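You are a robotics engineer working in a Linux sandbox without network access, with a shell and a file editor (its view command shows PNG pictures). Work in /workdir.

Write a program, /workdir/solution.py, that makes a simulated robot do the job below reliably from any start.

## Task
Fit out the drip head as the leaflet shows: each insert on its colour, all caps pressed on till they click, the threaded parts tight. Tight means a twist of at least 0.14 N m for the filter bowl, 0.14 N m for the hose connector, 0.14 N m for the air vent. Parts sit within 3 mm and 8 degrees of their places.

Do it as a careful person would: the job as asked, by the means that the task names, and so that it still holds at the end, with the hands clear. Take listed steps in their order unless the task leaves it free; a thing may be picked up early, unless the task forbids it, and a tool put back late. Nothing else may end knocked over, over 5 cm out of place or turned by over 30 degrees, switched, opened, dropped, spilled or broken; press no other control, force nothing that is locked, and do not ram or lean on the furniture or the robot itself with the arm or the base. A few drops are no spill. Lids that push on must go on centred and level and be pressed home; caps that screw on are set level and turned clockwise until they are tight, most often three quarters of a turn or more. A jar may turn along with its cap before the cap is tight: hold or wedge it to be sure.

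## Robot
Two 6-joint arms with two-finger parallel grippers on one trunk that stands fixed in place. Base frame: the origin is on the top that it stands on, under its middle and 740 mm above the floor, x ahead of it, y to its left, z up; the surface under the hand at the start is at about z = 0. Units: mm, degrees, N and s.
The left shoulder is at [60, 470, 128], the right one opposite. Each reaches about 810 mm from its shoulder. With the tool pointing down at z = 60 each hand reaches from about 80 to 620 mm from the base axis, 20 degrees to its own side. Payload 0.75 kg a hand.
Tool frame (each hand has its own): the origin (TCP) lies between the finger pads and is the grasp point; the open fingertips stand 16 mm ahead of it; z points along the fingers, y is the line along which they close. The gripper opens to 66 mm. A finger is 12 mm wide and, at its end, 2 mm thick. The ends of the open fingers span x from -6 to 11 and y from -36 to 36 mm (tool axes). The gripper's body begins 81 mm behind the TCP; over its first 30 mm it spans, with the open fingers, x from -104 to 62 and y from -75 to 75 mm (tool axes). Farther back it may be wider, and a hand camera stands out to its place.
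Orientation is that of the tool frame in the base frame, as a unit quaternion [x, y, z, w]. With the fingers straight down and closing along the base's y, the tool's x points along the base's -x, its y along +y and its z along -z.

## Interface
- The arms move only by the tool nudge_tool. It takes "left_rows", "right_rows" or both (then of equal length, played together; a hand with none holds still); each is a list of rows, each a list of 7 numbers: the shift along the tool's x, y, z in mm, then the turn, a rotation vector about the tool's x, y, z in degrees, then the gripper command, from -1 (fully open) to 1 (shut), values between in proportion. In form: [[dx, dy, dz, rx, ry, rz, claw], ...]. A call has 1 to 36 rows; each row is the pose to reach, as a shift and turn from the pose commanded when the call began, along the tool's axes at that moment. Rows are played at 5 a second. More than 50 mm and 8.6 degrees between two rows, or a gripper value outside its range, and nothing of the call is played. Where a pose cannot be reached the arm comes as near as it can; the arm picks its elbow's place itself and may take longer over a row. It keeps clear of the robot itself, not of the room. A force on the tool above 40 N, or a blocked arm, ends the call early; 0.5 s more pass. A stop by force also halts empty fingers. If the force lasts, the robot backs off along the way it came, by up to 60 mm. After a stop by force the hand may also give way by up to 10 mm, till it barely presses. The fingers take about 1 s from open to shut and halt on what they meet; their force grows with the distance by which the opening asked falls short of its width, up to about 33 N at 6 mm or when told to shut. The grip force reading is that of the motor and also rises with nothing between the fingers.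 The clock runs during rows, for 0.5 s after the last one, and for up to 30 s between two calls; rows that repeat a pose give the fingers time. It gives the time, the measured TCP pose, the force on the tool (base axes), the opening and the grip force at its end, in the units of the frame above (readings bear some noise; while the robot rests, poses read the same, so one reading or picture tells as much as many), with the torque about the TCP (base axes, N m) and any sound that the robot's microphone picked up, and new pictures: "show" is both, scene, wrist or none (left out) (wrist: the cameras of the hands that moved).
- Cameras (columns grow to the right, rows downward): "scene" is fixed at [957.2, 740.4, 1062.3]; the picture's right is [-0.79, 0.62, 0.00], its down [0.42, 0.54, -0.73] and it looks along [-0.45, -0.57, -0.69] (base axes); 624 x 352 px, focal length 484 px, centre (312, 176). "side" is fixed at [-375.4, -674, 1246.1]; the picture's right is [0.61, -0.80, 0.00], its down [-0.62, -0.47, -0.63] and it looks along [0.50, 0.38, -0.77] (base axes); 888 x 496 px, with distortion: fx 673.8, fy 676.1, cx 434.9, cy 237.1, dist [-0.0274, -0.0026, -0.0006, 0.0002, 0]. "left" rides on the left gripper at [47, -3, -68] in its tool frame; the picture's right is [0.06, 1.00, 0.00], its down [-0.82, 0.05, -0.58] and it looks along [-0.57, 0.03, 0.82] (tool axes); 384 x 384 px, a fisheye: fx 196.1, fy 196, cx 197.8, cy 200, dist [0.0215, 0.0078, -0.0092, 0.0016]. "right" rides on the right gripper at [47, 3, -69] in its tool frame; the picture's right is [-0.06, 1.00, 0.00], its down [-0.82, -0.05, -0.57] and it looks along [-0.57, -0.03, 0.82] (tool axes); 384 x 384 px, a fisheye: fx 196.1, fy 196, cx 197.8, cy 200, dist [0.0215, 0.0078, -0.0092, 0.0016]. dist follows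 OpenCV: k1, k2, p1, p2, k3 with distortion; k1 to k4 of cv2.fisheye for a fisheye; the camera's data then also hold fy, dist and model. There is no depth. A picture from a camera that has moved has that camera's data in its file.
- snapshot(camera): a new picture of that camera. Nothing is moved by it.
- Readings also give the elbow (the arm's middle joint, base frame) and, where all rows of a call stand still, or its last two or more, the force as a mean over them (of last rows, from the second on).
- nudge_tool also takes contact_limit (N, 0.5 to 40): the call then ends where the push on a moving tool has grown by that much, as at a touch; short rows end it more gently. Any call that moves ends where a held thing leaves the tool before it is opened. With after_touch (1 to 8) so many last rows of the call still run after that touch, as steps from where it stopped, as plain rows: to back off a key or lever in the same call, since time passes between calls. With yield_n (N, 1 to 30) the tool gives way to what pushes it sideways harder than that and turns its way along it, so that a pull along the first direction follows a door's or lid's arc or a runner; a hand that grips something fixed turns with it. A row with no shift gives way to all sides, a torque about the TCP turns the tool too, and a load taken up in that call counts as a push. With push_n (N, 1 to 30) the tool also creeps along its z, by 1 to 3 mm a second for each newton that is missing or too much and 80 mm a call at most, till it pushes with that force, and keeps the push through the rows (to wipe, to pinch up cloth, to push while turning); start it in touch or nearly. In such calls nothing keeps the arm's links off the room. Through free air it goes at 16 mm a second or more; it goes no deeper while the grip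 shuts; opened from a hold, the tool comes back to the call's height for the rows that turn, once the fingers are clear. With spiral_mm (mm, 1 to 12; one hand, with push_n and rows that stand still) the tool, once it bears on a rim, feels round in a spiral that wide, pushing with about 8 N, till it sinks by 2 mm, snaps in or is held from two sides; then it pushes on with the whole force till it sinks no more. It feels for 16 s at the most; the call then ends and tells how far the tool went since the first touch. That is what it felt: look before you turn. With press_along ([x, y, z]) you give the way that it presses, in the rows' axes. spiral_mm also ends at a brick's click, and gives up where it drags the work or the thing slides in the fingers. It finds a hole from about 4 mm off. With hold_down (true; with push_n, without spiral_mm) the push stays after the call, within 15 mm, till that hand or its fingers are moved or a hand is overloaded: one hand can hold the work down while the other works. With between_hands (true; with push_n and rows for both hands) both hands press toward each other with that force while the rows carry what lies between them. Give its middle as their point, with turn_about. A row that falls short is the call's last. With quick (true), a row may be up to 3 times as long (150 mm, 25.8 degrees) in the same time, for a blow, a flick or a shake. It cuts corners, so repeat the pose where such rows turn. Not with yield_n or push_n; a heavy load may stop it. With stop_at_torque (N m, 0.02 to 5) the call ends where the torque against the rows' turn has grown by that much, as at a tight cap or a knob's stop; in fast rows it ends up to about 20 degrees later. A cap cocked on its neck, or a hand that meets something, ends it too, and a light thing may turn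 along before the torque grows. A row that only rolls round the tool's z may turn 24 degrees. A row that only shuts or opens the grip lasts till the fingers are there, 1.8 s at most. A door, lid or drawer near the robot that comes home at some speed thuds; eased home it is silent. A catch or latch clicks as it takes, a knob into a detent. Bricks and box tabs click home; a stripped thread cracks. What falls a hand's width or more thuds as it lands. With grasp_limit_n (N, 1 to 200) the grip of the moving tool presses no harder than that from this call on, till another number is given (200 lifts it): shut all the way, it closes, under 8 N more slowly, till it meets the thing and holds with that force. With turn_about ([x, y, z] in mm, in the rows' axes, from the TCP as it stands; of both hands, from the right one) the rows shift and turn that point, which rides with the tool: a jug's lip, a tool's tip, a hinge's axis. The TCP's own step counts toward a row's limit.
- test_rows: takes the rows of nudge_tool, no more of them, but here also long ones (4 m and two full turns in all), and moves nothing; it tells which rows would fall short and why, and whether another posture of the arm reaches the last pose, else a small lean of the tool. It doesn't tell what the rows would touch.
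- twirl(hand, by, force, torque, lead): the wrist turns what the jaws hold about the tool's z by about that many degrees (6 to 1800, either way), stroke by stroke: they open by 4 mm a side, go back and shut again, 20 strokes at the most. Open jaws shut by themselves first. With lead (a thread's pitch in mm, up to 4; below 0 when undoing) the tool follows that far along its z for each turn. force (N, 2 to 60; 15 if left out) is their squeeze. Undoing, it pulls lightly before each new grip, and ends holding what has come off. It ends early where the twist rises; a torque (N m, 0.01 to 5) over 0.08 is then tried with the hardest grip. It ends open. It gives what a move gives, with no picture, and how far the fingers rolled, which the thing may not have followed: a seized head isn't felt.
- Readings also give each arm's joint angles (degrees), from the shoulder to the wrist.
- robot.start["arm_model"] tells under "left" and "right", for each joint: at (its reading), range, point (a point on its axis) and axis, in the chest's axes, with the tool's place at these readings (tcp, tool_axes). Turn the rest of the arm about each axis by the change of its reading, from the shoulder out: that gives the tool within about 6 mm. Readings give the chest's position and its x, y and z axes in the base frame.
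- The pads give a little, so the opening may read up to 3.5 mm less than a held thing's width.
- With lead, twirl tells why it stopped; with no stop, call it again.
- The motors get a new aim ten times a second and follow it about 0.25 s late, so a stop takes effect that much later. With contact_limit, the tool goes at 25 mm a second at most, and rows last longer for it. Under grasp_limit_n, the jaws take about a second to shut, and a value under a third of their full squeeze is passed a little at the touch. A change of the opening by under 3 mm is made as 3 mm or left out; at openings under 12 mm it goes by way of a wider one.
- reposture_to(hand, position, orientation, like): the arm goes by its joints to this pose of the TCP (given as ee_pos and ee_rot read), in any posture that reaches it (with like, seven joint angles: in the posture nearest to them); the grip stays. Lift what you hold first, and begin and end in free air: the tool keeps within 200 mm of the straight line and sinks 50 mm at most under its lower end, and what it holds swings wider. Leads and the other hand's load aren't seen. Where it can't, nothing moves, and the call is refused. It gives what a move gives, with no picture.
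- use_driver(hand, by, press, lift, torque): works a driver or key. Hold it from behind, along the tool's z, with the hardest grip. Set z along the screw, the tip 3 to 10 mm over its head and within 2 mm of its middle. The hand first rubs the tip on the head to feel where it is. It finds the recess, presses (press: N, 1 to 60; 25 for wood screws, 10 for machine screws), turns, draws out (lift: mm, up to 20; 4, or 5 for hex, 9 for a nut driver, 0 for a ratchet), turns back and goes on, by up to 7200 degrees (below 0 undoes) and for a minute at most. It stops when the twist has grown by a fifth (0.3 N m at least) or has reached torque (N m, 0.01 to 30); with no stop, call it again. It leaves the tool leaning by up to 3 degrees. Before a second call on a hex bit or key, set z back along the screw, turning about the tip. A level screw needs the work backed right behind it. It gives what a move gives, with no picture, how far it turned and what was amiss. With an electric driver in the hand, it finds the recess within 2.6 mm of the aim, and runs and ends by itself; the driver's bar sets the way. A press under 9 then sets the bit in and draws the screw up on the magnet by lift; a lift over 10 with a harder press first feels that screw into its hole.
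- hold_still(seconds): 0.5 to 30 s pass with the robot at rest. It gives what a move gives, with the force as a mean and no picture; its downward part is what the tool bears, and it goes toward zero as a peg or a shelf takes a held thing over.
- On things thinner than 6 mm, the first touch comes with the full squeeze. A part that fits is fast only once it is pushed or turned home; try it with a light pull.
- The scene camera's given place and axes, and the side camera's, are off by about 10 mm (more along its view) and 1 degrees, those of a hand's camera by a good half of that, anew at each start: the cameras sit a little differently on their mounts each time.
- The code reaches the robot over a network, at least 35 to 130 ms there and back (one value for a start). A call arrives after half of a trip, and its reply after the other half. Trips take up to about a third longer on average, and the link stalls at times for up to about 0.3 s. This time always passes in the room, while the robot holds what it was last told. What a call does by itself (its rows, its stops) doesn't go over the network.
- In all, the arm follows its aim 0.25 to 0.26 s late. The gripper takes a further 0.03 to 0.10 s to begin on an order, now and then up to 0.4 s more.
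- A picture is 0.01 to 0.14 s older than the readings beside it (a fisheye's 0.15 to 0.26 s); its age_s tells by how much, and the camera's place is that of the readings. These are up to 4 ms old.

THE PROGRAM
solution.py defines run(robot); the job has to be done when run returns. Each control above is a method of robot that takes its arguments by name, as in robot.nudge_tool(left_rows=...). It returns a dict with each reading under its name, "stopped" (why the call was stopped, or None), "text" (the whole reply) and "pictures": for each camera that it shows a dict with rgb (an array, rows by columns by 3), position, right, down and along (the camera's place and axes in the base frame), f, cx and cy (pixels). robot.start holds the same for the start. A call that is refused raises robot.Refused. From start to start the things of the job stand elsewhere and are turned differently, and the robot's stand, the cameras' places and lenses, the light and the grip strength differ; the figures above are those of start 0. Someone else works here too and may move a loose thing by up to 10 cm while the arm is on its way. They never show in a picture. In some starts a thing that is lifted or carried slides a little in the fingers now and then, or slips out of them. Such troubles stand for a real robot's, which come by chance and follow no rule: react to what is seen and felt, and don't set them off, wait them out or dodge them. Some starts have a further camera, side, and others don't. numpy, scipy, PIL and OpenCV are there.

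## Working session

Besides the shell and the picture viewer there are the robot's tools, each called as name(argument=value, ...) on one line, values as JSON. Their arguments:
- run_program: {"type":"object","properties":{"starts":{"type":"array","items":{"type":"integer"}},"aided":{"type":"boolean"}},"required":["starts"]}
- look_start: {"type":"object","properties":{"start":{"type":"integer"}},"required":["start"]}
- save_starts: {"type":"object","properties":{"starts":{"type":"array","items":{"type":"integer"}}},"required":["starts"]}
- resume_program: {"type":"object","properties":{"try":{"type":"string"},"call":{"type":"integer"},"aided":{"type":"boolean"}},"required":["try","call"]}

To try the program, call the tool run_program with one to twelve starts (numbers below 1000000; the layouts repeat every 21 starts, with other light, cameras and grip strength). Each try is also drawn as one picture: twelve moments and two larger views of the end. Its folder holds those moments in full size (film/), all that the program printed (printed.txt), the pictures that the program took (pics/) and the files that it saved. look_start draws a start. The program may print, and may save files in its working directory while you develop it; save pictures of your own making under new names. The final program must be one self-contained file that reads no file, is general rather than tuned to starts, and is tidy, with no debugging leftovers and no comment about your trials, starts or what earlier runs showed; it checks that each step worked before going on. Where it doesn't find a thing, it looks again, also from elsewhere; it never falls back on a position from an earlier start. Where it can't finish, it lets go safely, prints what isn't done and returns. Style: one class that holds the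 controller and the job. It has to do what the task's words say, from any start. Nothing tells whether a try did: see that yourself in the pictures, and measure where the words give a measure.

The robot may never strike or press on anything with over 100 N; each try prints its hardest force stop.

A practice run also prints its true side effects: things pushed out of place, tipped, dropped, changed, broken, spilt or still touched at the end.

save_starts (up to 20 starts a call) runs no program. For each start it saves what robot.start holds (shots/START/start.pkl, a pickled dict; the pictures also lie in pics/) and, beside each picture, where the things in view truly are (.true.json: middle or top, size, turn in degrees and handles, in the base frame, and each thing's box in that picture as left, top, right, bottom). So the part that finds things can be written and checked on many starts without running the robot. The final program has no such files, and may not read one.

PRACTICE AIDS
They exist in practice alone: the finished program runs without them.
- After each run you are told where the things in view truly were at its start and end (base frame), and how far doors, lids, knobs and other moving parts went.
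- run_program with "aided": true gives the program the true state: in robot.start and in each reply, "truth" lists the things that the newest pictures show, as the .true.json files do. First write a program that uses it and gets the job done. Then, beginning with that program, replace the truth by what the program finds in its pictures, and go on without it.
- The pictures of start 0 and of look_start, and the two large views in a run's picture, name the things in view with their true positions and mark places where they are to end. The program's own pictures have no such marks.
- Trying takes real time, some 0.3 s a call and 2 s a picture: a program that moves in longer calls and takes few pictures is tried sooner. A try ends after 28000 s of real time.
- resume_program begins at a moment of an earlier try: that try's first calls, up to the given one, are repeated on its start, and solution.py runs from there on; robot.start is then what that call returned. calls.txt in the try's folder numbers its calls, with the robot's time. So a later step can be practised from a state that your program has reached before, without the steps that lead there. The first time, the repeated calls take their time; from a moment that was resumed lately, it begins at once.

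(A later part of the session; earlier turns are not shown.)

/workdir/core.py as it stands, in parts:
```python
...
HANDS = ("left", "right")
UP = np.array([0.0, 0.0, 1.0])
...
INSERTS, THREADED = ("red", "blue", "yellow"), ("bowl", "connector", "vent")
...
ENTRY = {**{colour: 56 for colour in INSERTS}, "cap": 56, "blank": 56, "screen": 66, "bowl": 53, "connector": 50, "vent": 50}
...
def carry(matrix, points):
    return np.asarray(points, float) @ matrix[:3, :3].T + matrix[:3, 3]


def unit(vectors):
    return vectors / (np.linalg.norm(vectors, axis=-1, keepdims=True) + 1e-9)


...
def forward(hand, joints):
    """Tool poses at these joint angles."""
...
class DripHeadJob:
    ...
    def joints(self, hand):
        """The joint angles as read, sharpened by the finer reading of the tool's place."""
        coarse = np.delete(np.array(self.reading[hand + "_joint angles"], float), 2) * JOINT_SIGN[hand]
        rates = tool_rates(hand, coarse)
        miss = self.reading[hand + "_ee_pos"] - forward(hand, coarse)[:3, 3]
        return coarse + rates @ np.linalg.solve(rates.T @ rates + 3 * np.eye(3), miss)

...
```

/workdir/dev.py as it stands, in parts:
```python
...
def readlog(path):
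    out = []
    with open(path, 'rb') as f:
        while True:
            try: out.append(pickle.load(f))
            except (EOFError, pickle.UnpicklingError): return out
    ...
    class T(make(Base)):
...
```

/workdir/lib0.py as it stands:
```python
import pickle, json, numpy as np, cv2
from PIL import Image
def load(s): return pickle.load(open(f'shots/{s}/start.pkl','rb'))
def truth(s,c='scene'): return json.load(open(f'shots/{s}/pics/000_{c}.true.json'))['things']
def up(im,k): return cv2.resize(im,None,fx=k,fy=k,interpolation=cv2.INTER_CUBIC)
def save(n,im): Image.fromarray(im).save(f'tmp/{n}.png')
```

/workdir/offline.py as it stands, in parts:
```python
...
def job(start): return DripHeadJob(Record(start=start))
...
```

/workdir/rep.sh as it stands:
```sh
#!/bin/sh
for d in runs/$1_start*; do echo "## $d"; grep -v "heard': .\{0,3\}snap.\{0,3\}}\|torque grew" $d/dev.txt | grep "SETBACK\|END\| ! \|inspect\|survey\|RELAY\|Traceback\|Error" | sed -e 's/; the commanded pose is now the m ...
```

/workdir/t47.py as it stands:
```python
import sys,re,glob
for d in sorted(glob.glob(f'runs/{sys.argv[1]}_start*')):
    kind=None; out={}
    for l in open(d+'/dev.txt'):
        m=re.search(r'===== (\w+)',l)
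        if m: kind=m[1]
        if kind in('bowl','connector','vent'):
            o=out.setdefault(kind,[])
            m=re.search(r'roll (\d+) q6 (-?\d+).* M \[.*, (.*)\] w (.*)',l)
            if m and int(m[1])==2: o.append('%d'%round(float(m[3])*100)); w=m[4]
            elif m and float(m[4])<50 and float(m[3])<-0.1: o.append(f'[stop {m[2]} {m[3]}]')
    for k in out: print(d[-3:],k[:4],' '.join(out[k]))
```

```bash
cd /workdir && ./rep.sh 019 230; python3 t47.py 019 | cut -c1-200; python3 stats.py 019; cat runs/019_start*/printed.txt | head
```

```text
## runs/019_start210
[18 t50] survey right
[30 t79] survey left
[69 t155]   inspect [ 511. -133.   16.] True [('yellow', 513, -134, 16, 0, 1.4)]
[121 t245] SETBACK the cap part is no longer under the hand
[123 t248]   inspect [444.  -2.   0.] True [('cap', 443, -5, 17, 0, 0.6)]
[239 t449]   inspect [501. 167.  32.] True [('bowl', 493, 167, 32, 0, 0.8)]
[390 t774] END 18
## runs/019_start211
[18 t51] survey right
[30 t78] survey left
[210 t398]   inspect [495. -54.   8.] True [('blank', 493, -53, 8, 0, 1.0)]
[394 t759] END 18
## runs/019_start212
[18 t48] survey right
[30 t76] survey left
[81 t178]   inspect [ 371. -582.   16.] True [('yellow', 371, -581, 16, 0, 1.0)]
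[118 t238]   inspect [467. -33.  17.] True [('cap', 463, -31, 17, 0, 1.3)]
[223 t419]   inspect [356. 247.  28.] True [('screen', 357, 242, 28, 0, 1.3)]
[237 t448]   inspect [152. -55.  32.] True [('bowl', 158, -38, 32, 0, 1.5)]
[239 t458] SETBACK the bowl part is not where it was seen
[242 t469]   inspect [157. -39.   0.] True []
[401 t790] END 18
## runs/019_start213
[18 t50] survey right
[30 t79] survey left
[106 t221] SETBACK the red part is no longer under the hand
[108 t224]   inspect [  61. -315.    0.] True [('red', 61, -317, 16, 0, 0.8)]
[187 t368]   inspect [474. -38.  17.] True [('cap', 473, -38, 17, 0, 1.1)]
[351 t683]   inspect [427. 326.  18.] True [('vent', 429, 325, 18, 0, 1.5)]
[400 t783] END 18
## runs/019_start219
[18 t50] survey right
[30 t79] survey left
[105 t223]   inspect [ 263. -385.    6.] True [('red', 263, -384, 6, 90, 1.5)]
[105 t223] plan red [ 261.96 -383.81    6.3 ] tip 90 right slant -90 cost 28.0 RELAY [ 201.95 -220.      5.8 ]
[117 t248]   inspect [ 188. -221.    6.] True [('red', 188, -221, 6, 90, 1.5)]
[117 t248] plan red [ 187.9  -220.59    6.27] tip 90 right slant -48 cost 17.2 RELAY [ 180.  -150.    -0.5]
[397 t802] END 18
## runs/019_start220
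[18 t52] survey right
[30 t78] survey left
[82 t176] SETBACK the yellow part is no longer under the hand
[84 t179]   inspect [  57. -248.    0.] True [('yellow', 57, -247, 16, 0, 1.0)]
[97 t200]   inspect [417. -45.   6.] True [('blue', 418, -44, 6, 90, 1.5), ('cap', 443, 7, 17, 0, 1.1)]
[97 t200] plan blue [418.   -43.89   6.29] tip 90 right slant -90 cost 28.0 RELAY [ 488.48 -130.32    5.8 ]
[109 t229]   inspect [ 480. -145.    6.] True [('blue', 480, -145, 6, 90, 1.5)]
[109 t229] plan blue [ 480.05 -145.02    6.08] tip 90 right slant -48 cost 16.4 RELAY [ 495.  -265.    -0.5]
[175 t355] SETBACK the cap part would not go into its place
[236 t465] SETBACK the cap part is no longer under the hand
[238 t468]   inspect [  63. -309.    0.] True []
[290 t563] survey right 12
[301 t587] survey left 12
[485 t975] END 18
## runs/019_start221
[18 t50] survey right
[30 t79] survey left
[288 t575] plan connector [488.81  19.84  18.01] tip 0 left slant 24 cost 8.3 RELAY [485. 150.   0.]
[400 t806] END 18
## runs/019_start223
[19 t48] survey right
[31 t76] survey left
[81 t177]   inspect [197. 558.  16.] False [('yellow', 198, 617, 16, 0, 0.1), ('yellow', 197, 558, 16, 0, 0.2)]
[81 t177]   inspect [198. 617.  16.] False [('yellow', 198, 617, 16, 0, 0.1)]
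[82 t180]   inspect [  99. -341.    6.] True [('yellow', 100, -343, 6, 90, 1.0)]
[82 t180] plan yellow [ 102.63 -342.24    6.29] tip 90 right slant 61 cost 26.1 RELAY [  90.  -120.    -0.5]
[106 t229]   inspect [ 199. -342.    6.] True [('blue', 199, -343, 6, 90, 1.5)]
[106 t229] plan blue [ 198.71 -342.34    6.4 ] tip 90 right slant 61 cost 16.3 RELAY [  40.  -155.    -0.5]
[359 t712] plan vent [ 185.24 -136.92   17.76] tip 0 right slant 0 cost 6.2 RELAY [135. -40.   0.]
[419 t844] END 18
## runs/019_start225
[18 t51] survey right
[30 t80] survey left
[117 t241]   inspect [419. -50.  17.] True [('cap', 421, -54, 17, 0, 1.5)]
[236 t465]   inspect [160. -16.  32.] True [('bowl', 159, -13, 32, 0, 1.1)]
[476 t928] END 18
## runs/019_start228
[18 t52] survey right
[30 t80] survey left
[105 t225]   inspect [ 597. -173.   16.] True [('red', 596, -174, 16, 0, 0.8)]
[183 t369]    ! {'right hand out of reach, approached as far as the arm can': "row 21 (row 21: the arm would meet the robot's body; short by 14.0 mm and 0.0 degrees)"}
[184 t370]    ! {'right hand out of reach, approached as far as the arm can': "row 1 (row 1: the arm would meet the robot's body; short by 16.0 mm and 1.0 degrees)"}
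[184 t370] SETBACK the right hand fell short of its goal
[186 t373]    ! {'right hand out of reach, approached as far as the arm can': "row 2 (row 2: the arm would meet the robot's body; short by 6.0 mm and 0.0 degrees)"}
[187 t374]    ! {'right hand out of reach, approached as far as the arm can': "row 1 (row 1: the arm would meet the robot's body; short by 17.0 mm and 1.0 degrees)"}
[187 t374] SETBACK the right hand fell short of its goal
[189 t376]    ! {'right hand out of reach, approached as far as the arm can': "row 2 (row 2: the arm would meet the robot's body; short by 5.0 mm and 0.0 degrees)"}
[190 t377]    ! {'right hand out of reach, approached as far as the arm can': "row 1 (row 1: the arm would meet the robot's body; short by 17.0 mm and 1.0 degrees)"}
[190 t377] SETBACK the right hand fell short of its goal
[193 t381]    ! {'right hand out of reach, approached as far as the arm can': "row 1 (row 1: the arm would meet the robot's body; short by 12.0 mm and 1.0 degrees)"}
[193 t381] SETBACK the right hand fell short of its goal
[195 t384]    ! {'right hand out of reach, approached as far as the arm can': "row 1 (row 1: the arm would meet the robot's body; short by 5.0 mm and 0.0 degrees)"}
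[196 t385]    ! {'right hand out of reach, approached as far as the arm can': "row 1 (row 1: the arm would meet the robot's body; short by 16.0 mm and 1.0 degrees)"}
[196 t385] SETBACK the right hand fell short of its goal
[198 t388]    ! {'right hand out of reach, approached as far as the arm can': "row 3 (row 3: the arm would meet the robot's body; short by 18.0 mm and 1.0 degrees)"}
[199 t389]    ! {'right hand out of reach, approached as far as the arm can': "row 1 (row 1: the arm would meet the robot's body; short by 16.0 mm and 1.0 degrees)"}
[199 t389] SETBACK the right hand fell short of its goal
[202 t393]    ! {'right hand out of reach, approached as far as the arm can': "row 1 (row 1: the arm would meet the robot's body; short by 4.0 mm and 0.0 degrees)"}
[203 t394]    ! {'right hand out of reach, approached as far as the arm can': "row 1 (row 1: the arm would meet the robot's body; short by 7.0 mm and 1.0 degrees)"}
[203 t394] SETBACK the fingers did not get down round the cap part
[205 t397]    ! {'right hand out of reach, approached as far as the arm can': "row 6 (row 6: the arm would meet the robot's body; short by 17.0 mm and 0.0 degrees)"}
[206 t398]    ! {'right hand out of reach, approached as far as the arm can': "row 1 (row 1: the arm would meet the robot's body; short by 17.0 mm and 1.0 degrees)"}
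[206 t398] SETBACK the right hand fell short of its goal
[208 t400]    ! {'right hand out of reach, approached as far as the arm can': "row 2 (row 2: the arm would meet the robot's body; short by 5.0 mm and 0.0 degrees)"}
[209 t401]    ! {'right hand out of reach, approached as far as the arm can': "row 1 (row 1: the arm would meet the robot's body; short by 17.0 mm and 1.0 degrees)"}
[209 t401] SETBACK the right hand fell short of its goal
[212 t406]    ! {'right hand out of reach, approached as far as the arm can': "row 1 (row 1: the arm would meet the robot's body; short by 7.0 mm and 0.0 degrees)"}
[212 t406] SETBACK the right hand fell short of its goal
[214 t409]    ! {'right hand out of reach, approached as far as the arm can': "row 6 (row 6: the arm would meet the robot's body; short by 18.0 mm and 0.0 degrees)"}
[215 t410]    ! {'right hand out of reach, approached as far as the arm can': "row 1 (row 1: the arm would meet the robot's body; short by 16.0 mm and 1.0 degrees)"}
[215 t410] SETBACK the right hand fell short of its goal
[217 t412]    ! {'right hand out of reach, approached as far as the arm can': "row 2 (row 2: the arm would meet the robot's body; short by 4.0 mm and 0.0 degrees)"}
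[218 t413]    ! {'right hand out of reach, approached as far as the arm can': "row 1 (row 1: the arm would meet the robot's body; short by 16.0 mm and 1.0 degrees)"}
[218 t413] SETBACK the right hand fell short of its goal
[220 t416]    ! {'right hand out of reach, approached as far as the arm can': "row 2 (row 2: the arm would meet the robot's body; short by 7.0 mm and 0.0 degrees)"}
[221 t417]    ! {'right hand out of reach, approached as far as the arm can': "row 1 (row 1: the arm would meet the robot's body; short by 18.0 mm and 1.0 degrees)"}
[221 t417] SETBACK the right hand fell short of its goal
[224 t421]    ! {'right hand out of reach, approached as far as the arm can': "row 1 (row 1: the arm would meet the robot's body; short by 3.0 mm and 0.0 degrees)"}
[225 t422]    ! {'right hand out of reach, approached as far as the arm can': "row 1 (row 1: the arm would meet the robot's body; short by 5.0 mm and 1.0 degrees)"}
[225 t422] SETBACK the fingers did not get down round the cap part
[226 t423]    ! {'right hand out of reach, approached as far as the arm can': "row 1 (row 1: the arm would meet the robot's body; short by 8.0 mm and 0.0 degrees)"}
[226 t423] SETBACK the right hand fell short of its goal
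[331 t637]   inspect [381. 212.  18.] True [('connector', 377, 209, 18, 0, 1.5)]
[425 t836] END 18
## runs/019_start229
[18 t53] survey right
[30 t83] survey left
[211 t418] SETBACK the cap part would not go into its place
[414 t844] END 18
## runs/019_start230
[18 t49] survey right
[30 t76] survey left
[45 t114]   inspect [ 151. -125.   16.] True [('blue', 154, -124, 16, 0, 1.5)]
[106 t218]   inspect [ 397. -214.    6.] True [('red', 396, -212, 6, 90, 1.5), ('cap', 426, -253, 17, 0, 1.5)]
[106 t218] plan red [ 395.81 -212.2     5.68] tip 90 right slant -90 cost 27.9 RELAY [ 563.48 -185.32    5.8 ]
[118 t249]   inspect [ 556. -200.    6.] True [('red', 555, -200, 6, 90, 1.5)]
[118 t249] plan red [ 554.63 -200.22    5.47] tip 90 right slant -48 cost 18.2 RELAY [ 545.  -260.    -0.5]
[412 t825] END 18
210 bowl [stop -69 -0.2] 21 24 31 28 29 30 30 33 57
210 conn [stop -66 -0.29] 27 23 31 32 61
210 vent [stop -69 -0.26] 24 23 23 31 27 27 29 30 38 42
211 bowl [stop -60 -0.23] 24 27 29 31 31 32 33 30 42 51
211 conn [stop -62 -0.23] 17 29 31 36 28 33 37 39
211 vent [stop -62 -0.21] 18 19 26 30 26 23 24 30 25 28 26 37 38
212 bowl [stop -64 -0.29] 35 29 29 32 66
212 conn [stop -72 -0.21] 23 26 25 22 28 28 29 25 29 41 33 32 25 22 17 26 28 40 37
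212 vent [stop -61 -0.23] 25 27 25 23 25 31 46
213 bowl [stop -80 -0.26] 24 27 29 30 27 27 49
213 conn [stop -65 -0.17] 26 27 28 25 25 28 36 39 34 33 29 29 27 9 21 19 27 26 39 41
213 vent [stop -51 -0.36] 25 24 26 34 42 45
219 bowl [stop -65 -0.24] 34 29 27 32 39 53
219 conn [stop -39 -0.27] 35 42 40
219 vent [stop -61 -0.25] 27 32 33 45
220 bowl [stop -17 -0.23] 24 25 27 32 33 29 33 34 66
220 conn [stop 3 -0.2] 28 31 36 29 30 27 41 25 28 39 33 30 34 32 29 32 42 48
220 vent [stop -61 -0.3] 20 35 27 24 43 42
221 bowl [stop -64 -0.3] 22 25 25 27 33 28 43 74
221 conn [stop -63 -0.29] 18 21 27 25 28 31 30 13 35 44 61
221 vent [stop -58 -0.23] 23 25 26 37 38
223 bowl [stop -66 -0.28] 25 33 35 33 30 29 51
223 conn [stop -58 -0.23] 27 22 15 19 25 25 28 24 22 29 40 43
223 vent [stop -62 -0.23] 32 32 38 37
225 bowl [stop -63 -0.2] 29 26 22 30 31 42 49
225 conn [stop 68 -0.22] 6 -2 13 7 5 5 3 15 5 10 3 11 5 13 0 5 4 7 13 4 [stop -108 -0.21] 28 20 23 22 24 27 28 29 29 27 27 26 28 17 31 36 37 22 27 10 11 12 22 18 27 37 31 47
225 vent [stop -62 -0.2] 21 21 25 31 26 35 26 35 30 38 29 37 23 20 20 22 30 23 36 36 24 26 28 23 18 23 25 33 32 39 37
228 bowl [stop -62 -0.22] 28 32 32 26 33 33 28 41 87
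228 conn [stop -59 -0.2] 30 34 33 38 51
228 vent [stop -54 -0.26] 28 24 39 51
229 bowl [stop -68 -0.23] 25 28 25 32 30 36 30 28 53
229 conn [stop -50 -0.23] 37 57
229 vent [stop -62 -0.25] 32 37 34 44 45
230 bowl [stop -71 -0.24] 26 25 28 30 30 31 31 53
230 conn [stop -62 -0.17] 21 27 25 26 26 25 33 49
230 vent [stop -46 -0.21] 21 27 31 31 30 33 35 46
019_start210 | retries {} | press y8 r8 c12 c12 c12 c12 b12 b12 | seated 0.86 
   tq b0.21 b0.24 b0.31 b0.28 b0.29 b0.3 b0.3 b0.33 b0.57 c0.27 c0.23 c0.31 c0.32 c0.61 v0.24 v0.23 v0.23 v0.31 v0.27 v0.27 v0.29 v0.3 v0.38 v0.42 
   q6 161 162 162 -69 158 158 158 -66 -42 160 160 160 -69
     111:red d[-3.8 -0.2 -0.5] ax[-9.1  0. ] (31, 0.74)
     142:cap d[ 0.6 -0.1 -2.6] ax[-0.6  0. ] (59, 0.68)
     155:cap d[ 1.1 -0.1 -2.5] ax[-1.1  0.6] (59, 0.7)
019_start211 | retries {} | press c12 c12 c18 c12 c12 c12 b12 b12 | seated 0.87 
   tq b0.24 b0.27 b0.29 b0.31 b0.31 b0.32 b0.33 b0.3 b0.42 b0.51 c0.17 c0.29 c0.31 c0.36 c0.28 c0.33 c0.37 c0.39 v0.18 v0.19 v0.26 v0.3 v0.26 v0.23 v0.24 v0.3 v0.25 v0.28 v0.26 v0.37 v0.38 
   q6 168 168 168 -60 165 164 165 -62 -36 166 166 166 -62
     135:cap d[ 1.1 -0.2 -3.4] ax[-0.6  0.6] (44, 0.59)
019_start212 | retries {} | press c12 c12 c12 c12 c18 b12 b12 | seated 0.86 
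   tq b0.35 b0.29 b0.29 b0.32 b0.66 c0.23 c0.26 c0.25 c0.22 c0.28 c0.28 c0.29 c0.25 c0.29 c0.41 c0.33 c0.32 c0.25 c0.22 c0.17 c0.26 c0.28 c0.4 c0.37 v0.25 v0.27 v0.25 v0.23 v0.25 v0.31 v0.46 
   q6 157 157 157 -64 158 158 158 -72 -46 160 160 160 -61
     74:yellow d[0. 0. 0.] ax[12. -0.] None
     150:cap d[ 1.   0.2 -2.6] ax[-0.6  0.6] (66, 0.8)
     188:cap d[ 0.5 -0.2 -2.5] ax[-0.6  0. ] (47, 0.62)
019_start213 | retries {} | press c12 c12 c12 c12 c12 c18 c12 b12 b12 | seated 0.88 
   tq b0.24 b0.27 b0.29 b0.3 b0.27 b0.27 b0.49 c0.26 c0.27 c0.28 c0.25 c0.25 c0.28 c0.36 c0.39 c0.34 c0.33 c0.29 c0.29 c0.27 c0.09 c0.21 c0.19 c0.27 c0.26 c0.39 c0.41 v0.25 v0.24 v0.26 v0.34 v0.42 v0.45 
   q6 163 163 163 -80 159 159 159 -65 -40 161 161 161 -51
     113:red d[0. 0. 0.] ax[23.4  0. ] None
     114:red d[0. 0. 0.] ax[23.4  0. ] None
     152:cap d[ 0.8  0.1 -2.8] ax[-0.  0.] (67, 0.85)
019_start219 | retries {} | press c12 c12 c18 c12 c12 c12 b12 b12 | seated 0.88 
   tq b0.34 b0.29 b0.27 b0.32 b0.39 b0.53 c0.35 c0.42 c0.4 v0.27 v0.32 v0.33 v0.45 
   q6 162 162 162 -65 163 163 163 -39 160 160 160 -61
019_start220 | retries {('cap', '144'): 9} | press c12 c18 c12 c12 c12 b12 b12 | seated 0.89 
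   tq b0.24 b0.25 b0.27 b0.32 b0.33 b0.29 b0.33 b0.34 b0.66 c0.28 c0.31 c0.36 c0.29 c0.3 c0.27 c0.41 c0.25 c0.28 c0.39 c0.33 c0.3 c0.34 c0.32 c0.29 c0.32 c0.42 c0.48 v0.2 v0.35 v0.27 v0.24 v0.43 v0.42 
   q6 165 165 165 -17 166 161 161 3 164 163 163 -61
     189:cap d[ 0.4 -0.  -3. ] ax[-0. -0.] (73, 0.85)
019_start221 | retries {} | press c12 c18 c12 c18 c12 c12 c12 b12 b12 | seated 0.89 
   tq b0.22 b0.25 b0.25 b0.27 b0.33 b0.28 b0.43 b0.74 c0.18 c0.21 c0.27 c0.25 c0.28 c0.31 c0.3 c0.13 c0.35 c0.44 c0.61 v0.23 v0.25 v0.26 v0.37 v0.38 
   q6 164 164 164 -64 160 160 160 -63 -40 162 161 161 -58
     151:cap d[ 0.5 -0.1 -2.4] ax[-10.8   0. ] (47, 0.51)
019_start223 | retries {} | press c12 c12 c12 c12 b12 b12 | seated 0.9 
   tq b0.25 b0.33 b0.35 b0.33 b0.3 b0.29 b0.51 c0.27 c0.22 c0.15 c0.19 c0.25 c0.25 c0.28 c0.24 c0.22 c0.29 c0.4 c0.43 v0.32 v0.32 v0.38 v0.37 
   q6 164 164 164 -66 164 164 163 -58 161 160 160 -62
     88:yellow d[-0.6  0.2  2.2] ax[-49.  -0.] (35, 0.6)
     112:blue d[-0.6 -0.1  2.8] ax[-49.6   0. ] (50, 0.85)
     173:cap d[ 0.7  0.1 -2.7] ax[-1.7  0. ] (60, 0.75)
019_start225 | retries {} | press c12 c12 c12 c12 c12 c12 b12 b12 | seated 0.86 
   tq b0.29 b0.26 b0.22 b0.3 b0.31 b0.42 b0.49 c0.06 c-0.02 c0.13 c0.07 c0.05 c0.05 c0.03 c0.15 c0.05 c0.1 c0.03 c0.11 c0.05 c0.13 c0.0 c0.05 c0.04 c0.07 c0.13 c0.04 c0.28 c0.2 c0.23 c0.22 c0.24 c0.27 c0.28 c0.29 c0.29 c0.27 c0.27 c0.26 c0.28 c0.17 c0.31 c0.36 c0.37 c0.22 c0.27 c0.1 c0.11 c0.12 c0.22 c0.18 c0.27 c0.37 c0.31 c0.47 v0.21 v0.21 v0.25 v0.31 v0.26 v0.35 v0.26 v0.35 v0.3 v0.38 v0.29 v0.37 v0.23 v0.2 v0.2 v0.22 v0.3 v0.23 v0.36 v0.36 v0.24 v0.26 v0.28 v0.23 v0.18 v0.23 v0.25 v0.33 v0.32 v0.39 v0.37 
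   q6 160 160 160 -63 160 160 160 68 -108 -50 162 162 162 -62
     123:cap d[ 1.  -0.  -2.6] ax[-11.4   0. ] (63, 0.68)
     175:cap d[-0.7  0.1  2.6] ax[10.8  0.6] (72, 0.77)
019_start228 | retries {} | press c12 c12 c18 c12 c12 c12 b12 b18 | seated 0.87 
   tq b0.28 b0.32 b0.32 b0.26 b0.33 b0.33 b0.28 b0.41 b0.87 c0.3 c0.34 c0.33 c0.38 c0.51 v0.28 v0.24 v0.39 v0.51 
   q6 167 167 167 -62 163 163 164 -59 -37 165 165 165 -54
     150:cap d[ 1.5 -0.3 -2.2] ax[-2.9  0. ] (59, 0.7)
     260:blank d[ 1.1 -0.  -2.9] ax[25.1 -0. ] (33, 0.8)
019_start229 | retries {('cap', '180'): 9} | press r8 c12 c12 c12 b12 b12 | seated 0.89 
   tq b0.25 b0.28 b0.25 b0.32 b0.3 b0.36 b0.3 b0.28 b0.53 c0.37 c0.57 v0.32 v0.37 v0.34 v0.44 v0.45 
   q6 163 164 164 -68 165 165 165 -50 -40 162 162 162 -62
     123:cap d[ 1.   0.2 -2.7] ax[-0.6 -0. ] (57, 0.69)
     190:cap d[ 2.3  0.1 -1.5] ax[-26.8   0. ] (97, 0.8)
019_start230 | retries {} | press c12 c18 c12 c12 c12 c12 c18 c12 b12 b12 b18 | seated 0.91 
   tq b0.26 b0.25 b0.28 b0.3 b0.3 b0.31 b0.31 b0.53 c0.21 c0.27 c0.25 c0.26 c0.26 c0.25 c0.33 c0.49 v0.21 v0.27 v0.31 v0.31 v0.3 v0.33 v0.35 v0.46 
   q6 156 155 155 -71 157 157 157 -62 -43 159 159 159 -46
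```

View /workdir/runs/019_start228/film.png

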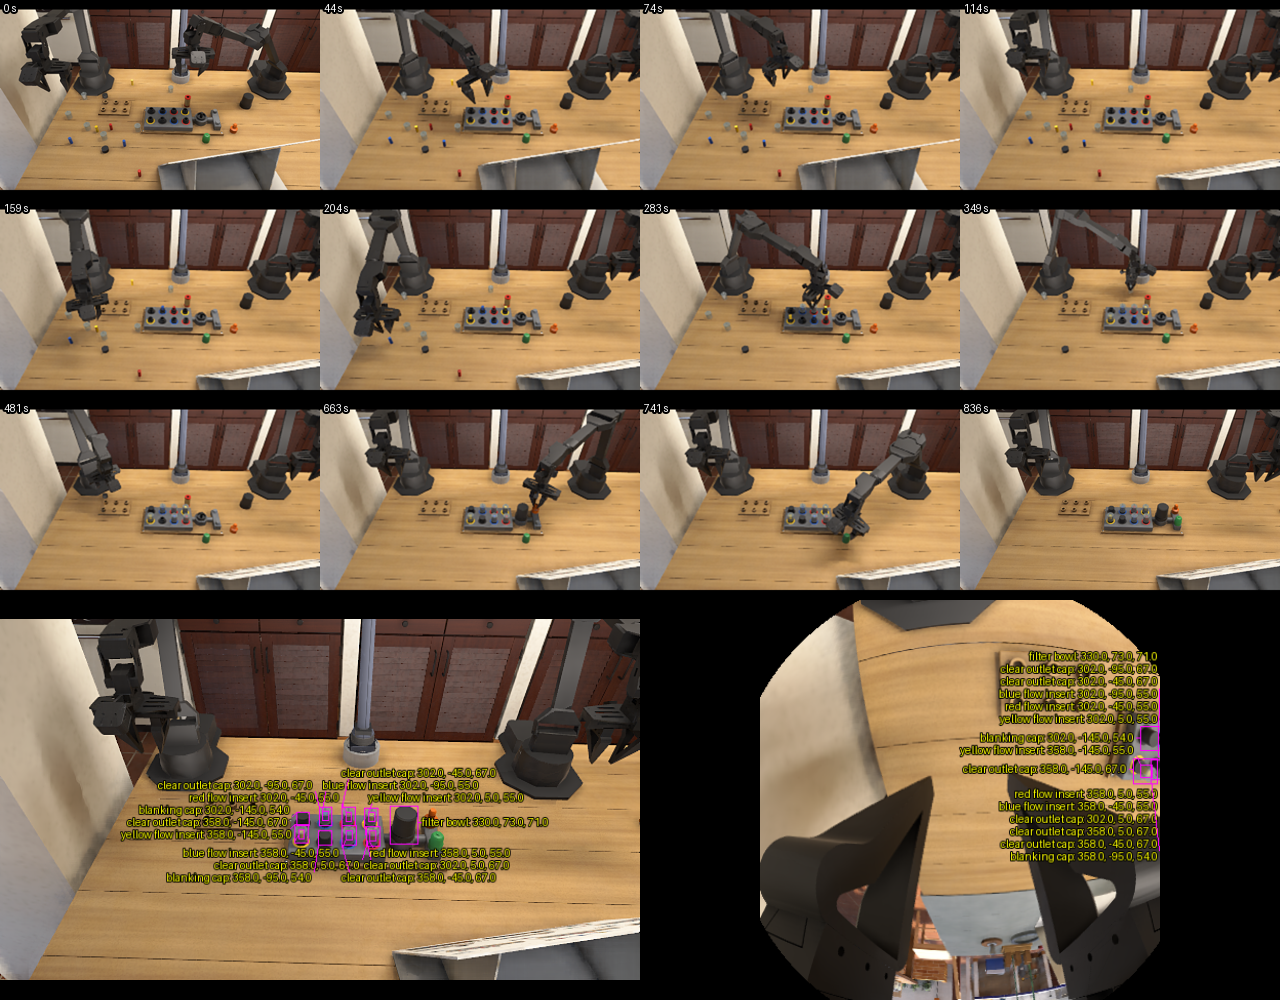

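```bash
cd /workdir; grep -n "^\[1[89][0-9] \|^\[2[0-3][0-9] " runs/019_start228/dev.txt | grep "plan\|desc\|hold\|locate" | cut -c1-170 | head -60
```

```text
169:[182 t364] plan cap [ 181.43 -488.51   16.55] tip 0 right slant -24 cost 6.6 direct
171:[183 t369]   locate True [ 183.79 -487.99   -0.94] moved [ 0.26  0.35 -0.94]
174:[185 t372] plan cap [ 183.79 -487.99   15.61] tip 0 right slant -24 cost 7.5 direct
176:[186 t373]   locate True [ 183.87 -486.86   -2.27] moved [ 0.08  1.13 -1.33]
179:[188 t375] plan cap [ 183.87 -486.86   14.28] tip 0 right slant -24 cost 8.4 direct
181:[189 t376]   locate True [ 184.29 -487.51   -3.03] moved [ 0.42 -0.65 -0.75]
184:[191 t379] plan cap [ 184.29 -487.51   13.52] tip 0 right slant -24 cost 10.2 direct
185:[192 t380]   locate True [ 184.56 -486.77   -2.2 ] moved [0.26 0.74 0.82]
188:[194 t383] plan cap [ 184.56 -486.77   14.35] tip 0 right slant -24 cost 8.8 direct
190:[195 t384]   locate True [ 184.01 -487.21   -0.66] moved [-0.55 -0.44  1.55]
193:[197 t387] plan cap [ 184.01 -487.21   15.9 ] tip 0 right slant -24 cost 8.8 direct
195:[198 t388]   locate True [ 184.62 -487.26   -0.49] moved [ 0.61 -0.05  0.17]
198:[200 t390] plan cap [ 184.62 -487.26   16.06] tip 0 right slant -24 cost 9.8 direct
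199:[201 t392]   locate True [ 184.47 -486.95   -0.23] moved [-0.16  0.32  0.26]
201:[202 t393]   locate True [ 183.3  -487.22   -1.14] moved [-1.16 -0.27 -0.91]
203:[203 t394]   desc z 63.5 err [-3.18  0.4  42.6 ] tilt 1.4 F [1.1, 1.3, 6.6] M [0.05, 0.38, -0.08]
205:[204 t395] plan cap [ 183.3  -487.22   15.42] tip 0 right slant -24 cost 7.3 direct
207:[205 t397]   locate True [ 183.08 -487.43   -1.48] moved [-0.22 -0.22 -0.35]
210:[207 t399] plan cap [ 183.08 -487.43   15.07] tip 0 right slant -24 cost 10.3 direct
212:[208 t400]   locate True [ 183.65 -486.99   -2.53] moved [ 0.57  0.44 -1.05]
215:[210 t403] plan cap [ 183.65 -486.99   14.02] tip 0 right slant -24 cost 11.1 direct
216:[211 t405]   locate True [ 183.79 -487.09   -1.09] moved [ 0.14 -0.1   1.45]
219:[213 t407] plan cap [ 183.79 -487.09   15.46] tip 0 right slant -24 cost 9.0 direct
221:[214 t409]   locate True [ 183.5  -487.06   -1.37] moved [-0.3   0.03 -0.29]
224:[216 t411] plan cap [ 183.5  -487.06   15.18] tip 0 right slant -24 cost 11.0 direct
226:[217 t412]   locate True [ 184.   -487.42   -2.55] moved [ 0.5  -0.36 -1.18]
229:[219 t415] plan cap [ 184.   -487.42   14.  ] tip 0 right slant -24 cost 10.3 direct
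231:[220 t416]   locate True [ 184.76 -487.06   -3.59] moved [ 0.76  0.36 -1.03]
234:[222 t418] plan cap [ 184.76 -487.06   12.96] tip 0 right slant -24 cost 12.5 direct
235:[223 t420]   locate True [ 183.79 -486.94   -2.3 ] moved [-0.97  0.12  1.29]
237:[224 t421]   locate True [ 182.61 -486.92   -2.48] moved [-1.18  0.02 -0.17]
239:[225 t422]   desc z 58.4 err [-3.07  0.68 38.9 ] tilt 1.1 F [2.8, 2.1, 5.7] M [0.01, 0.36, -0.12]
243:[227 t424] plan cap [ 182.61 -486.92   14.08] tip 0 right slant -24 cost 12.7 direct
244:[228 t426]   locate True [ 183.39 -487.61   -1.6 ] moved [ 0.78 -0.69  0.87]
245:[229 t428]   locate True [ 183.49 -487.18   -0.16] moved [0.11 0.42 1.45]
246:[230 t430]   desc z 23.3 err [0.89 0.25 1.43] tilt 0.2 F [1.8, -2.2, 7.2] M [0.0, 0.38, 0.06]
247:[232 t433]   hold [-5.75  0.1  32.96] [0.41 0.  ] d [-0.4   0.1  -0.02] (27, 0.64) w 25.7
249:[233 t440]   hold [-5.88  0.04 32.96] [0.41 0.  ] d [-0.13 -0.06 -0.  ] (33, 0.82) w 25.7
250:[234 t442]   desc z 58.3 err [ 0.56 -0.63 -1.7 ] tilt 0.1 F [0.9, 3.8, 6.4] M [-0.27, 0.23, -0.17]
251:[235 t443]   desc z 48.5 err [-0.19 -0.02 -0.53] tilt 0.1 F [1.7, 3.4, 5.2] M [-0.33, 0.22, -0.21]
252:[236 t444]   desc z 46.6 err [-0.06  0.01  0.59] tilt 0.0 F [2.7, 4.8, 8.5] M [-0.34, 0.2, -0.21]
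```

```bash
cd /workdir && awk -F'[[ ]' '$2>=140 && $2<=195' runs/019_start220/dev.txt | cut -c1-175; cat offline.py
```

```text
[140 t293]   desc z 50.2 err [-0.17  0.57  1.2 ] tilt 0.1 F [3.4, 5.5, 7.3] M [-0.2, 0.17, -0.05]
[141 t294]   desc z 38.4 err [0.12 0.6  0.41] tilt 0.1 F [1.7, 6.3, 7.6] M [-0.32, 0.15, -0.01]
[144 t298]   released [('red flow ', [358.0, 5.0, 55.0], 0, [38.0, 72.0])]
[144 t298]   seated 1.00
[144 t298] checkpoint 144 
[144 t298] ===== cap (-28, -25)
[144 t298] plan cap [442.24   5.34  16.55] tip 0 left slant 24 cost 2.1 direct
[146 t306]   locate True [441.23   7.68   0.11] moved [ 1.91 -1.44  0.11]
[147 t309]   locate True [440.51   9.36   1.54] moved [-0.72  1.68  1.43]
[148 t310]   desc z 24.9 err [-0.13  0.01  1.41] tilt 0.1 F [2.6, -4.4, 5.7] M [0.34, 0.16, 0.0]
[150 t313]   hold [10.58 -0.11 31.84] [-0.4  0. ] d [-1.11 -0.11  0.05] (68, 0.68) w 25.8
[151 t315]   head (234, 0.79) [-0.67 -0.46 -0.81  0.06 -0.15  0.02]
[151 t315]   hold [10.56 -0.16 31.85] [-0.4  0. ] d [-0.02 -0.05  0.  ] (74, 0.74) w 25.8
[152 t317]   desc z 61.8 err [1.25 0.21 1.78] tilt 0.1 F [2.2, -5.9, 6.3] M [0.39, 0.1, -0.01]
[153 t319]   desc z 55.1 err [ 0.97 -1.62  6.08] tilt 0.6 F [4.6, -8.4, 11.2] M [0.4, 0.22, -0.01]
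[154 t320]   head (228, 0.79) [-0.19 -0.69  0.44  0.12 -0.08  0.05]
[154 t320]   hold [12.69 -0.3  29.88] [-0.46  0.01] d [ 2.13 -0.14 -1.96] (82, 0.78) w 25.8
[155 t322]   desc z 59.6 err [ 0.16  0.31 -0.38] tilt 0.4 F [-0.2, -1.5, 5.5] M [0.34, 0.08, 0.03]
[156 t324]   desc z 55.6 err [ 0.55 -0.92  6.58] tilt 0.3 F [0.2, -1.0, 9.7] M [0.44, 0.19, 0.0]
[157 t325]   head (216, 0.73) [ 0.56 -0.51  1.17  0.14 -0.06 -0.07]
[157 t325]   hold [13.84 -0.4  29.32] [-0.51  0.01] d [ 1.15 -0.1  -0.57] (89, 0.78) w 25.8
[158 t327]   desc z 61.2 err [-0.75 -1.59  1.24] tilt 0.5 F [2.0, -4.3, 6.4] M [0.4, 0.09, 0.03]
[159 t328]   desc z 56.2 err [ 1.39 -2.48  7.16] tilt 0.6 F [1.0, -4.8, 11.0] M [0.46, 0.2, -0.01]
[160 t330]   head (239, 0.82) [-0.35 -0.6   0.47  0.17 -0.02 -0.12]
[160 t330]   hold [14.3  -0.38 29.09] [-0.52  0.01] d [ 0.46  0.01 -0.22] (71, 0.61) w 25.8
[161 t332]   desc z 62.3 err [ 0.64 -0.67  2.3 ] tilt 0.3 F [2.2, -4.8, 6.4] M [0.36, 0.07, 0.0]
[162 t333]   desc z 54.3 err [ 0.22 -1.74  5.33] tilt 0.7 F [2.6, -8.2, 10.7] M [0.47, 0.22, 0.0]
[163 t335]   head (223, 0.77) [-0.31 -0.78  0.7   0.18 -0.06 -0.07]
[163 t335]   hold [15.39 -0.53 28.39] [-0.57  0.01] d [ 1.09 -0.15 -0.7 ] (84, 0.68) w 25.8
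[164 t337]   desc z 60.9 err [-1.4  -1.07  0.94] tilt 0.3 F [1.8, -3.9, 6.2] M [0.42, 0.07, 0.02]
[165 t338]   desc z 57.0 err [ 0.61 -2.6   8.04] tilt 0.8 F [0.3, -3.4, 10.2] M [0.41, 0.21, 0.06]
[166 t340]   head (232, 0.81) [-0.7  -0.69  0.61  0.24  0.   -0.1 ]
[166 t340]   hold [15.44 -0.54 28.39] [-0.57  0.01] d [ 0.05 -0.01 -0.  ] (77, 0.63) w 25.8
[167 t342]   desc z 60.5 err [1.16 0.22 0.52] tilt 0.2 F [0.4, -3.5, 5.9] M [0.35, 0.09, 0.0]
[168 t343]   desc z 55.7 err [-0.24 -1.65  6.74] tilt 0.5 F [0.7, -3.2, 10.4] M [0.46, 0.24, -0.03]
[169 t345]   head (224, 0.79) [-0.63 -0.61  0.58  0.21 -0.05 -0.08]
[169 t345]   hold [16.18 -0.55 27.84] [-0.6   0.01] d [ 0.74 -0.02 -0.54] (82, 0.66) w 25.8
[170 t347]   desc z 62.3 err [-1.4  -0.3   2.26] tilt 0.0 F [2.6, -4.3, 6.7] M [0.38, 0.2, 0.01]
[171 t348]   desc z 55.7 err [ 1.89 -1.54  6.74] tilt 0.5 F [0.6, -2.9, 11.3] M [0.57, 0.17, 0.0]
[172 t350]   head (227, 0.83) [-0.61 -0.84  0.8   0.29 -0.1  -0.15]
[172 t350]   hold [17.02 -0.52 27.24] [-0.63  0.01] d [ 0.84  0.03 -0.6 ] (95, 0.74) w 25.8
[173 t352]   desc z 61.5 err [ 0.93 -0.53  1.55] tilt 0.3 F [2.0, -4.9, 6.3] M [0.34, 0.14, 0.0]
[174 t353]   desc z 57.0 err [ 0.6  -2.37  8.05] tilt 0.7 F [3.0, -3.8, 10.2] M [0.41, 0.24, -0.05]
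[175 t355] SETBACK the cap part would not go into its place
[176 t356]   put_aside
[177 t359]   hold [17.06 -0.37 27.25] [-0.63  0.01] d [0.04 0.15 0.01] (81, 0.63) w 25.8
[178 t361]   desc z 4.9 err [ 0.06 -0.4   0.9 ] tilt 0.2 F [2.0, -5.2, 6.0] M [0.26, 0.1, -0.21]
[179 t362]   desc z 0.7 err [ 0.1  -1.18  3.22] tilt 0.0 F [0.7, -4.7, 7.9] M [0.24, 0.14, -0.23]
[182 t365]   released [('clear out', [180.0, -111.0, 21.0], 0, [0.0, 42.0])]
[182 t365] plan cap [ 180.12 -113.56   16.55] tip 0 right slant 0 cost 0.6 direct
[184 t374]   locate True [ 178.58 -111.55   -0.69] moved [-0.26  0.54 -0.69]
[185 t376]   locate True [ 178.88 -111.71   -0.4 ] moved [ 0.3  -0.16  0.3 ]
[186 t378]   desc z 22.0 err [0.07 0.1  0.36] tilt 0.2 F [0.0, 5.1, 6.4] M [-0.3, 0.15, 0.01]
[188 t380]   hold [ 4.38  0.13 33.68] [ 0.01 -0.  ] d [0.38 0.13 0.02] (40, 0.44) w 25.3
[189 t384]   head (232, 0.79) [-0.19 -0.38  0.32 -0.13 -0.02  0.15]
[189 t384]   hold [ 4.77  0.1  30.73] [-0. -0.] d [ 0.39 -0.03 -2.96] (73, 0.85) w 25.3
[190 t386]   desc z 59.6 err [-0.5  -0.48 -0.41] tilt 0.1 F [3.6, 3.4, 6.5] M [-0.21, 0.23, -0.01]
[191 t387]   desc z 49.1 err [-0.68 -0.43  0.12] tilt 0.1 F [3.0, 3.8, 8.9] M [-0.27, 0.18, -0.03]
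[192 t388]    ! {'heard': 'snap'}
[192 t388]   desc z 48.4 err [-0.41 -0.16  2.4 ] tilt 0.2 F [2.3, 8.1, 9.4] M [-0.55, 0.04, 0.09]
[195 t392]   released [('blue flow', [302.0, -95.0, 55.0], 1, [38.0, 72.0]), ('clear out', [302.0, -95.0, 67.0], 0, [46.0, 88.0])]
[195 t392] checkpoint 195 
[195 t392] ===== cap (-28, 25)
[195 t392] plan cap [ 402.41 -302.61   16.55] tip 0 right slant 0 cost 0.0 direct
import os; os.environ['OPENBLAS_NUM_THREADS']='1'
import pickle,time
from core import *
from lib0 import save,up,load,truth
np.set_printoptions(precision=2,suppress=True,linewidth=200)
def job(start): return DripHeadJob(Record(start=start))
def viewof(j,h,r):
    if 'left_ee_pos' in r: j.reading=r
    return j.view(h,r)
def gam(im,k=2): return up((255*(np.clip(im,0,255)/255)**.75).astype(np.uint8),k)
def dots(v,px,k=2,col=(0,255,0)):
    for p in px: cv2.circle(v,tuple(((p+.5)*k-.5).round().astype(int)),1,col,-1)
from dev import readlog
def pics(run,ns,k=1.5,cols=3,crop=None,name='a'):
    L=readlog(f'runs/{run}/log.pkl'); ims=[]
    for n in ns:
        e=[l for l in L[1:] if l[4]['n']==n][0]; p=list(e[2]['pictures'].values())[0]['rgb']
        if crop: p=p[crop[1]:crop[3],crop[0]:crop[2]]
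        im=gam(p,k); cv2.putText(im,f'{n} {e[3]}',(4,18),0,.6,(255,255,255),2); ims.append(im)
    sheet(ims,cols,name)
def sheet(ims,cols,name='a'):
    ims=ims+[0*ims[0]]*(-len(ims)%cols)
    save(name,np.vstack([np.hstack(ims[i:i+cols]) for i in range(0,len(ims),cols)]))
def plot(series,title='',size=(420,320)):
    W,H=size; im=np.full((H,W,3),255,np.uint8)
    X=np.concatenate([np.asarray(s[0],float) for s in series]);Y=np.concatenate([np.asarray(s[1],float) for s in series])
    x0,x1,y0,y1=X.min(),X.max()+1e-9,Y.min(),Y.max()+1e-9
    f=lambda x,y:(int(45+(x-x0)/(x1-x0)*(W-60)),int(H-25-(y-y0)/(y1-y0)*(H-50)))
    for t in np.linspace(0,1,5):
        x,y=x0+t*(x1-x0),y0+t*(y1-y0)
        cv2.line(im,f(x,y0),f(x,y1),(225,)*3); cv2.line(im,f(x0,y),f(x1,y),(225,)*3)
        cv2.putText(im,f'{x:.3g}',(f(x,y0)[0]-14,H-8),0,.38,(0,0,0)); cv2.putText(im,f'{y:.3g}',(2,f(x0,y)[1]+4),0,.38,(0,0,0))
    for s,c in zip(series,[(220,0,0),(0,0,220),(0,150,0),(200,120,0),(150,0,150),(0,150,150)]*3):
        P=[f(x,y) for x,y in zip(*s)]
        for a,b in zip(P,P[1:]): cv2.line(im,a,b,c,1,cv2.LINE_AA)
        for a in P: cv2.circle(im,a,2,c,-1)
    cv2.putText(im,title,(50,15),0,.5,(0,0,0)); return im
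import glob
def restore(run,n=None):
    L=readlog(f'runs/{run}/log.pkl'); j=job(L[0][2])
    f=sorted(glob.glob(f'runs/{run}/state_*.pkl'),key=lambda s:int(s.split('_')[-1][:-4]))
    d=pickle.load(open(f[-1] if n is None else f'runs/{run}/state_{n}.pkl','rb'))
    for k in ('head','sightings'): setattr(j,k,d[k])
    for h in HANDS: j.arms[h].__dict__.update({k:v for k,v in d['arms'][h].__dict__.items() if k in('offsets','mount','finger_fits')})
    return j,L
def views(j,L,tag=None,ns=None):
    out=[]
    for l in L[1:]:
        if (tag is None or l[3]==tag) and (ns is None or l[4]['n'] in ns) and l[2].get('pictures'):
            for h in l[2]['pictures']:
                if h in HANDS: v=viewof(j,h,l[2]); v.n=l[4]['n']; v.truth=l[2].get('truth'); out.append(v)
    return out
def pix(v,P): return project(v.lens,carry(np.linalg.inv(v.camera),P))
def closeup(v,P,size=70,px=280):
    """Perspective crop around a point, world-up at the top."""
    d=unit(P-v.camera[:3,3]); r=unit(np.cross(d,UP)); u=np.cross(r,d); g=np.linspace(-size/2,size/2,px)
    G=P+g[None,:,None]*r-g[:,None,None]*u
    return gam(cv2.remap(v.lens['rgb'],pix(v,G).astype(np.float32),None,cv2.INTER_CUBIC),1),G
```

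```bash
cd /workdir && cat > t61.py <<'E'
"""held part: estimate vs truth at the hover over the head"""
from offline import *
import re,sys
NAME={'cap':'clear','blank':'blank','red':'red','blue':'blue','yellow':'yellow','screen':'filter s','bowl':'filter b'}
rows=[]
for d in sorted(sum([glob.glob(f'runs/{r}_start*') for r in sys.argv[1:]],[])):
    L=readlog(d+'/log.pkl'); j=job(L[0][2]); E={l[4]['n']:l for l in L[1:]}
    bowl=[t for l in L[1:][::-1] for t in (l[2].get('truth') or []) if t['name'].startswith('filter b') and t['centre'][2]==71][:1]
    if not bowl: continue
    H=np.array([round(bowl[0]['centre'][0],-1),round(bowl[0]['centre'][1]-143.2,-1),0]); lines=open(d+'/dev.txt').read().split('\n')
    for i,(a,b) in enumerate(zip(lines,lines[1:])):
        if '  head ' in a and '  hold ' in b:
            n=int(a[1:].split()[0]); l=E[n]; kind=l[3]
            if kind not in NAME or n+1 not in E: continue
            v=[np.array(x.split(),float) for x in re.findall(r'\[([-\d. ]+)\]',b.split('hold')[1])]; hand=[h for h in HANDS if h+'_rows' in l[1]][0]
            j.reading=l[2]; st=E[n+1][4]; tool=forward(hand,j.joints(hand)+st[hand]['offsets'])@st[hand]['local']; T=np.linalg.inv(st['head'])@tool
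            ax=np.r_[v[1],-np.sqrt(1-v[1]@v[1])]; half={'cap':21,'blank':8,'screen':28,'bowl':33}.get(kind,17); est=carry(T,v[0]+half*ax)
            tr=[t for t in l[2].get('truth') or [] if t['name'].startswith(NAME[kind]) and np.linalg.norm(t['centre']-H-est)<9]
            if not tr: continue
            e=est-(tr[0]['centre']-H); X=unit(T[:3,0]*(1,1,0)); Y=np.cross(X,UP)
            first='  hold ' not in lines[i-1] or True
            nxt=[x for x in lines[i+2:i+5] if ' desc ' in x]; ok=len(nxt)>1 and float(nxt[1].split(' z ')[1].split()[0])<ENTRY[kind]-2.7
            rows.append((d[5:],n,kind if kind not in INSERTS else 'ins',hand,round(np.degrees(np.arcsin(-v[1][0]))),e@X,e@Y,e[2],tr[0]['tilt'],ok,v[0][2]))
pickle.dump(rows,open('tmp/holds.pkl','wb'))
G={}
for r in rows: G.setdefault((r[2],r[3],int(round(r[4]/12))*12),[]).append(r)
for k in sorted(G):
    A=np.array([r[5:10] for r in G[k]],float); print(k,len(A),'mean',A.mean(0),'sd',A[:,:3].std(0))
E
python3 t61.py 019 018 017 015
```

```text
('blank', 'right', -24) 2 mean [-0.4   0.04  1.17  0.    1.  ] sd [0.2  0.09 1.69]
('blank', 'right', -12) 7 mean [-0.51 -0.13  0.19  0.43  1.  ] sd [0.45 0.19 0.77]
('blank', 'right', 0) 56 mean [-0.71  0.06  0.02  0.04  0.96] sd [0.41 0.33 0.59]
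('blank', 'right', 12) 3 mean [-1.13 -0.26  0.42  0.33  1.  ] sd [0.43 0.18 0.12]
('bowl', 'left', 0) 33 mean [-0.66  0.27 -0.54  0.76  0.97] sd [0.57 0.48 0.5 ]
('bowl', 'right', 0) 1 mean [-0.11  0.37 -0.14  1.    1.  ] sd [0. 0. 0.]
('cap', 'left', 12) 7 mean [1.09 0.1  2.4  0.14 1.  ] sd [0.41 0.14 0.46]
('cap', 'left', 24) 9 mean [ 1.73 -0.11  2.61  1.89  0.56] sd [0.73 0.23 0.42]
('cap', 'left', 36) 9 mean [ 2.25 -0.32  1.56  4.78  0.  ] sd [0.29 0.25 0.52]
('cap', 'left', 48) 3 mean [ 2.48 -0.11  1.97  6.    0.  ] sd [0.4  0.22 0.23]
('cap', 'right', -24) 10 mean [-0.18  0.23 -0.47  0.2   1.  ] sd [0.24 0.35 1.01]
('cap', 'right', -12) 11 mean [-0.55  0.03 -0.53  0.73  1.  ] sd [0.34 0.3  0.75]
('cap', 'right', 0) 139 mean [-0.36  0.24  0.56  1.31  0.99] sd [0.59 0.33 1.48]
('cap', 'right', 12) 19 mean [0.47 0.34 1.6  0.42 1.  ] sd [0.59 0.34 0.82]
('cap', 'right', 24) 10 mean [0.59 0.34 1.86 0.7  0.9 ] sd [1.07 0.27 0.83]
('cap', 'right', 36) 1 mean [ 0.04 -0.37  1.62  1.    1.  ] sd [0. 0. 0.]
('ins', 'left', 0) 1 mean [-0.07 -0.32 -0.27  0.    1.  ] sd [0. 0. 0.]
('ins', 'left', 12) 1 mean [ 0.25 -0.07  0.48  0.    1.  ] sd [0. 0. 0.]
('ins', 'right', -24) 7 mean [-0.07  0.25 -1.29  0.    1.  ] sd [0.61 0.29 0.22]
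('ins', 'right', -12) 12 mean [-0.43  0.21 -0.52  0.42  1.  ] sd [0.39 0.5  1.36]
('ins', 'right', 0) 156 mean [-0.69  0.18 -0.03  1.52  0.99] sd [0.54 0.35 0.82]
('ins', 'right', 12) 19 mean [-0.87  0.34  0.45 38.26  1.  ] sd [0.73 0.26 0.97]
('ins', 'right', 24) 4 mean [-0.57  0.1   0.64  0.5   1.  ] sd [0.75 0.23 0.5 ]
('screen', 'left', -12) 4 mean [-0.26  0.46  0.42  1.5   1.  ] sd [0.67 0.21 0.87]
('screen', 'left', 0) 26 mean [-0.14 -0.2   1.22  0.5   1.  ] sd [0.24 0.28 0.47]
('screen', 'left', 12) 2 mean [ 0.32 -0.17  2.44  1.    1.  ] sd [0.09 0.1  0.55]
('screen', 'right', 12) 1 mean [0.19 0.52 2.12 0.   1.  ] sd [0. 0. 0.]
```

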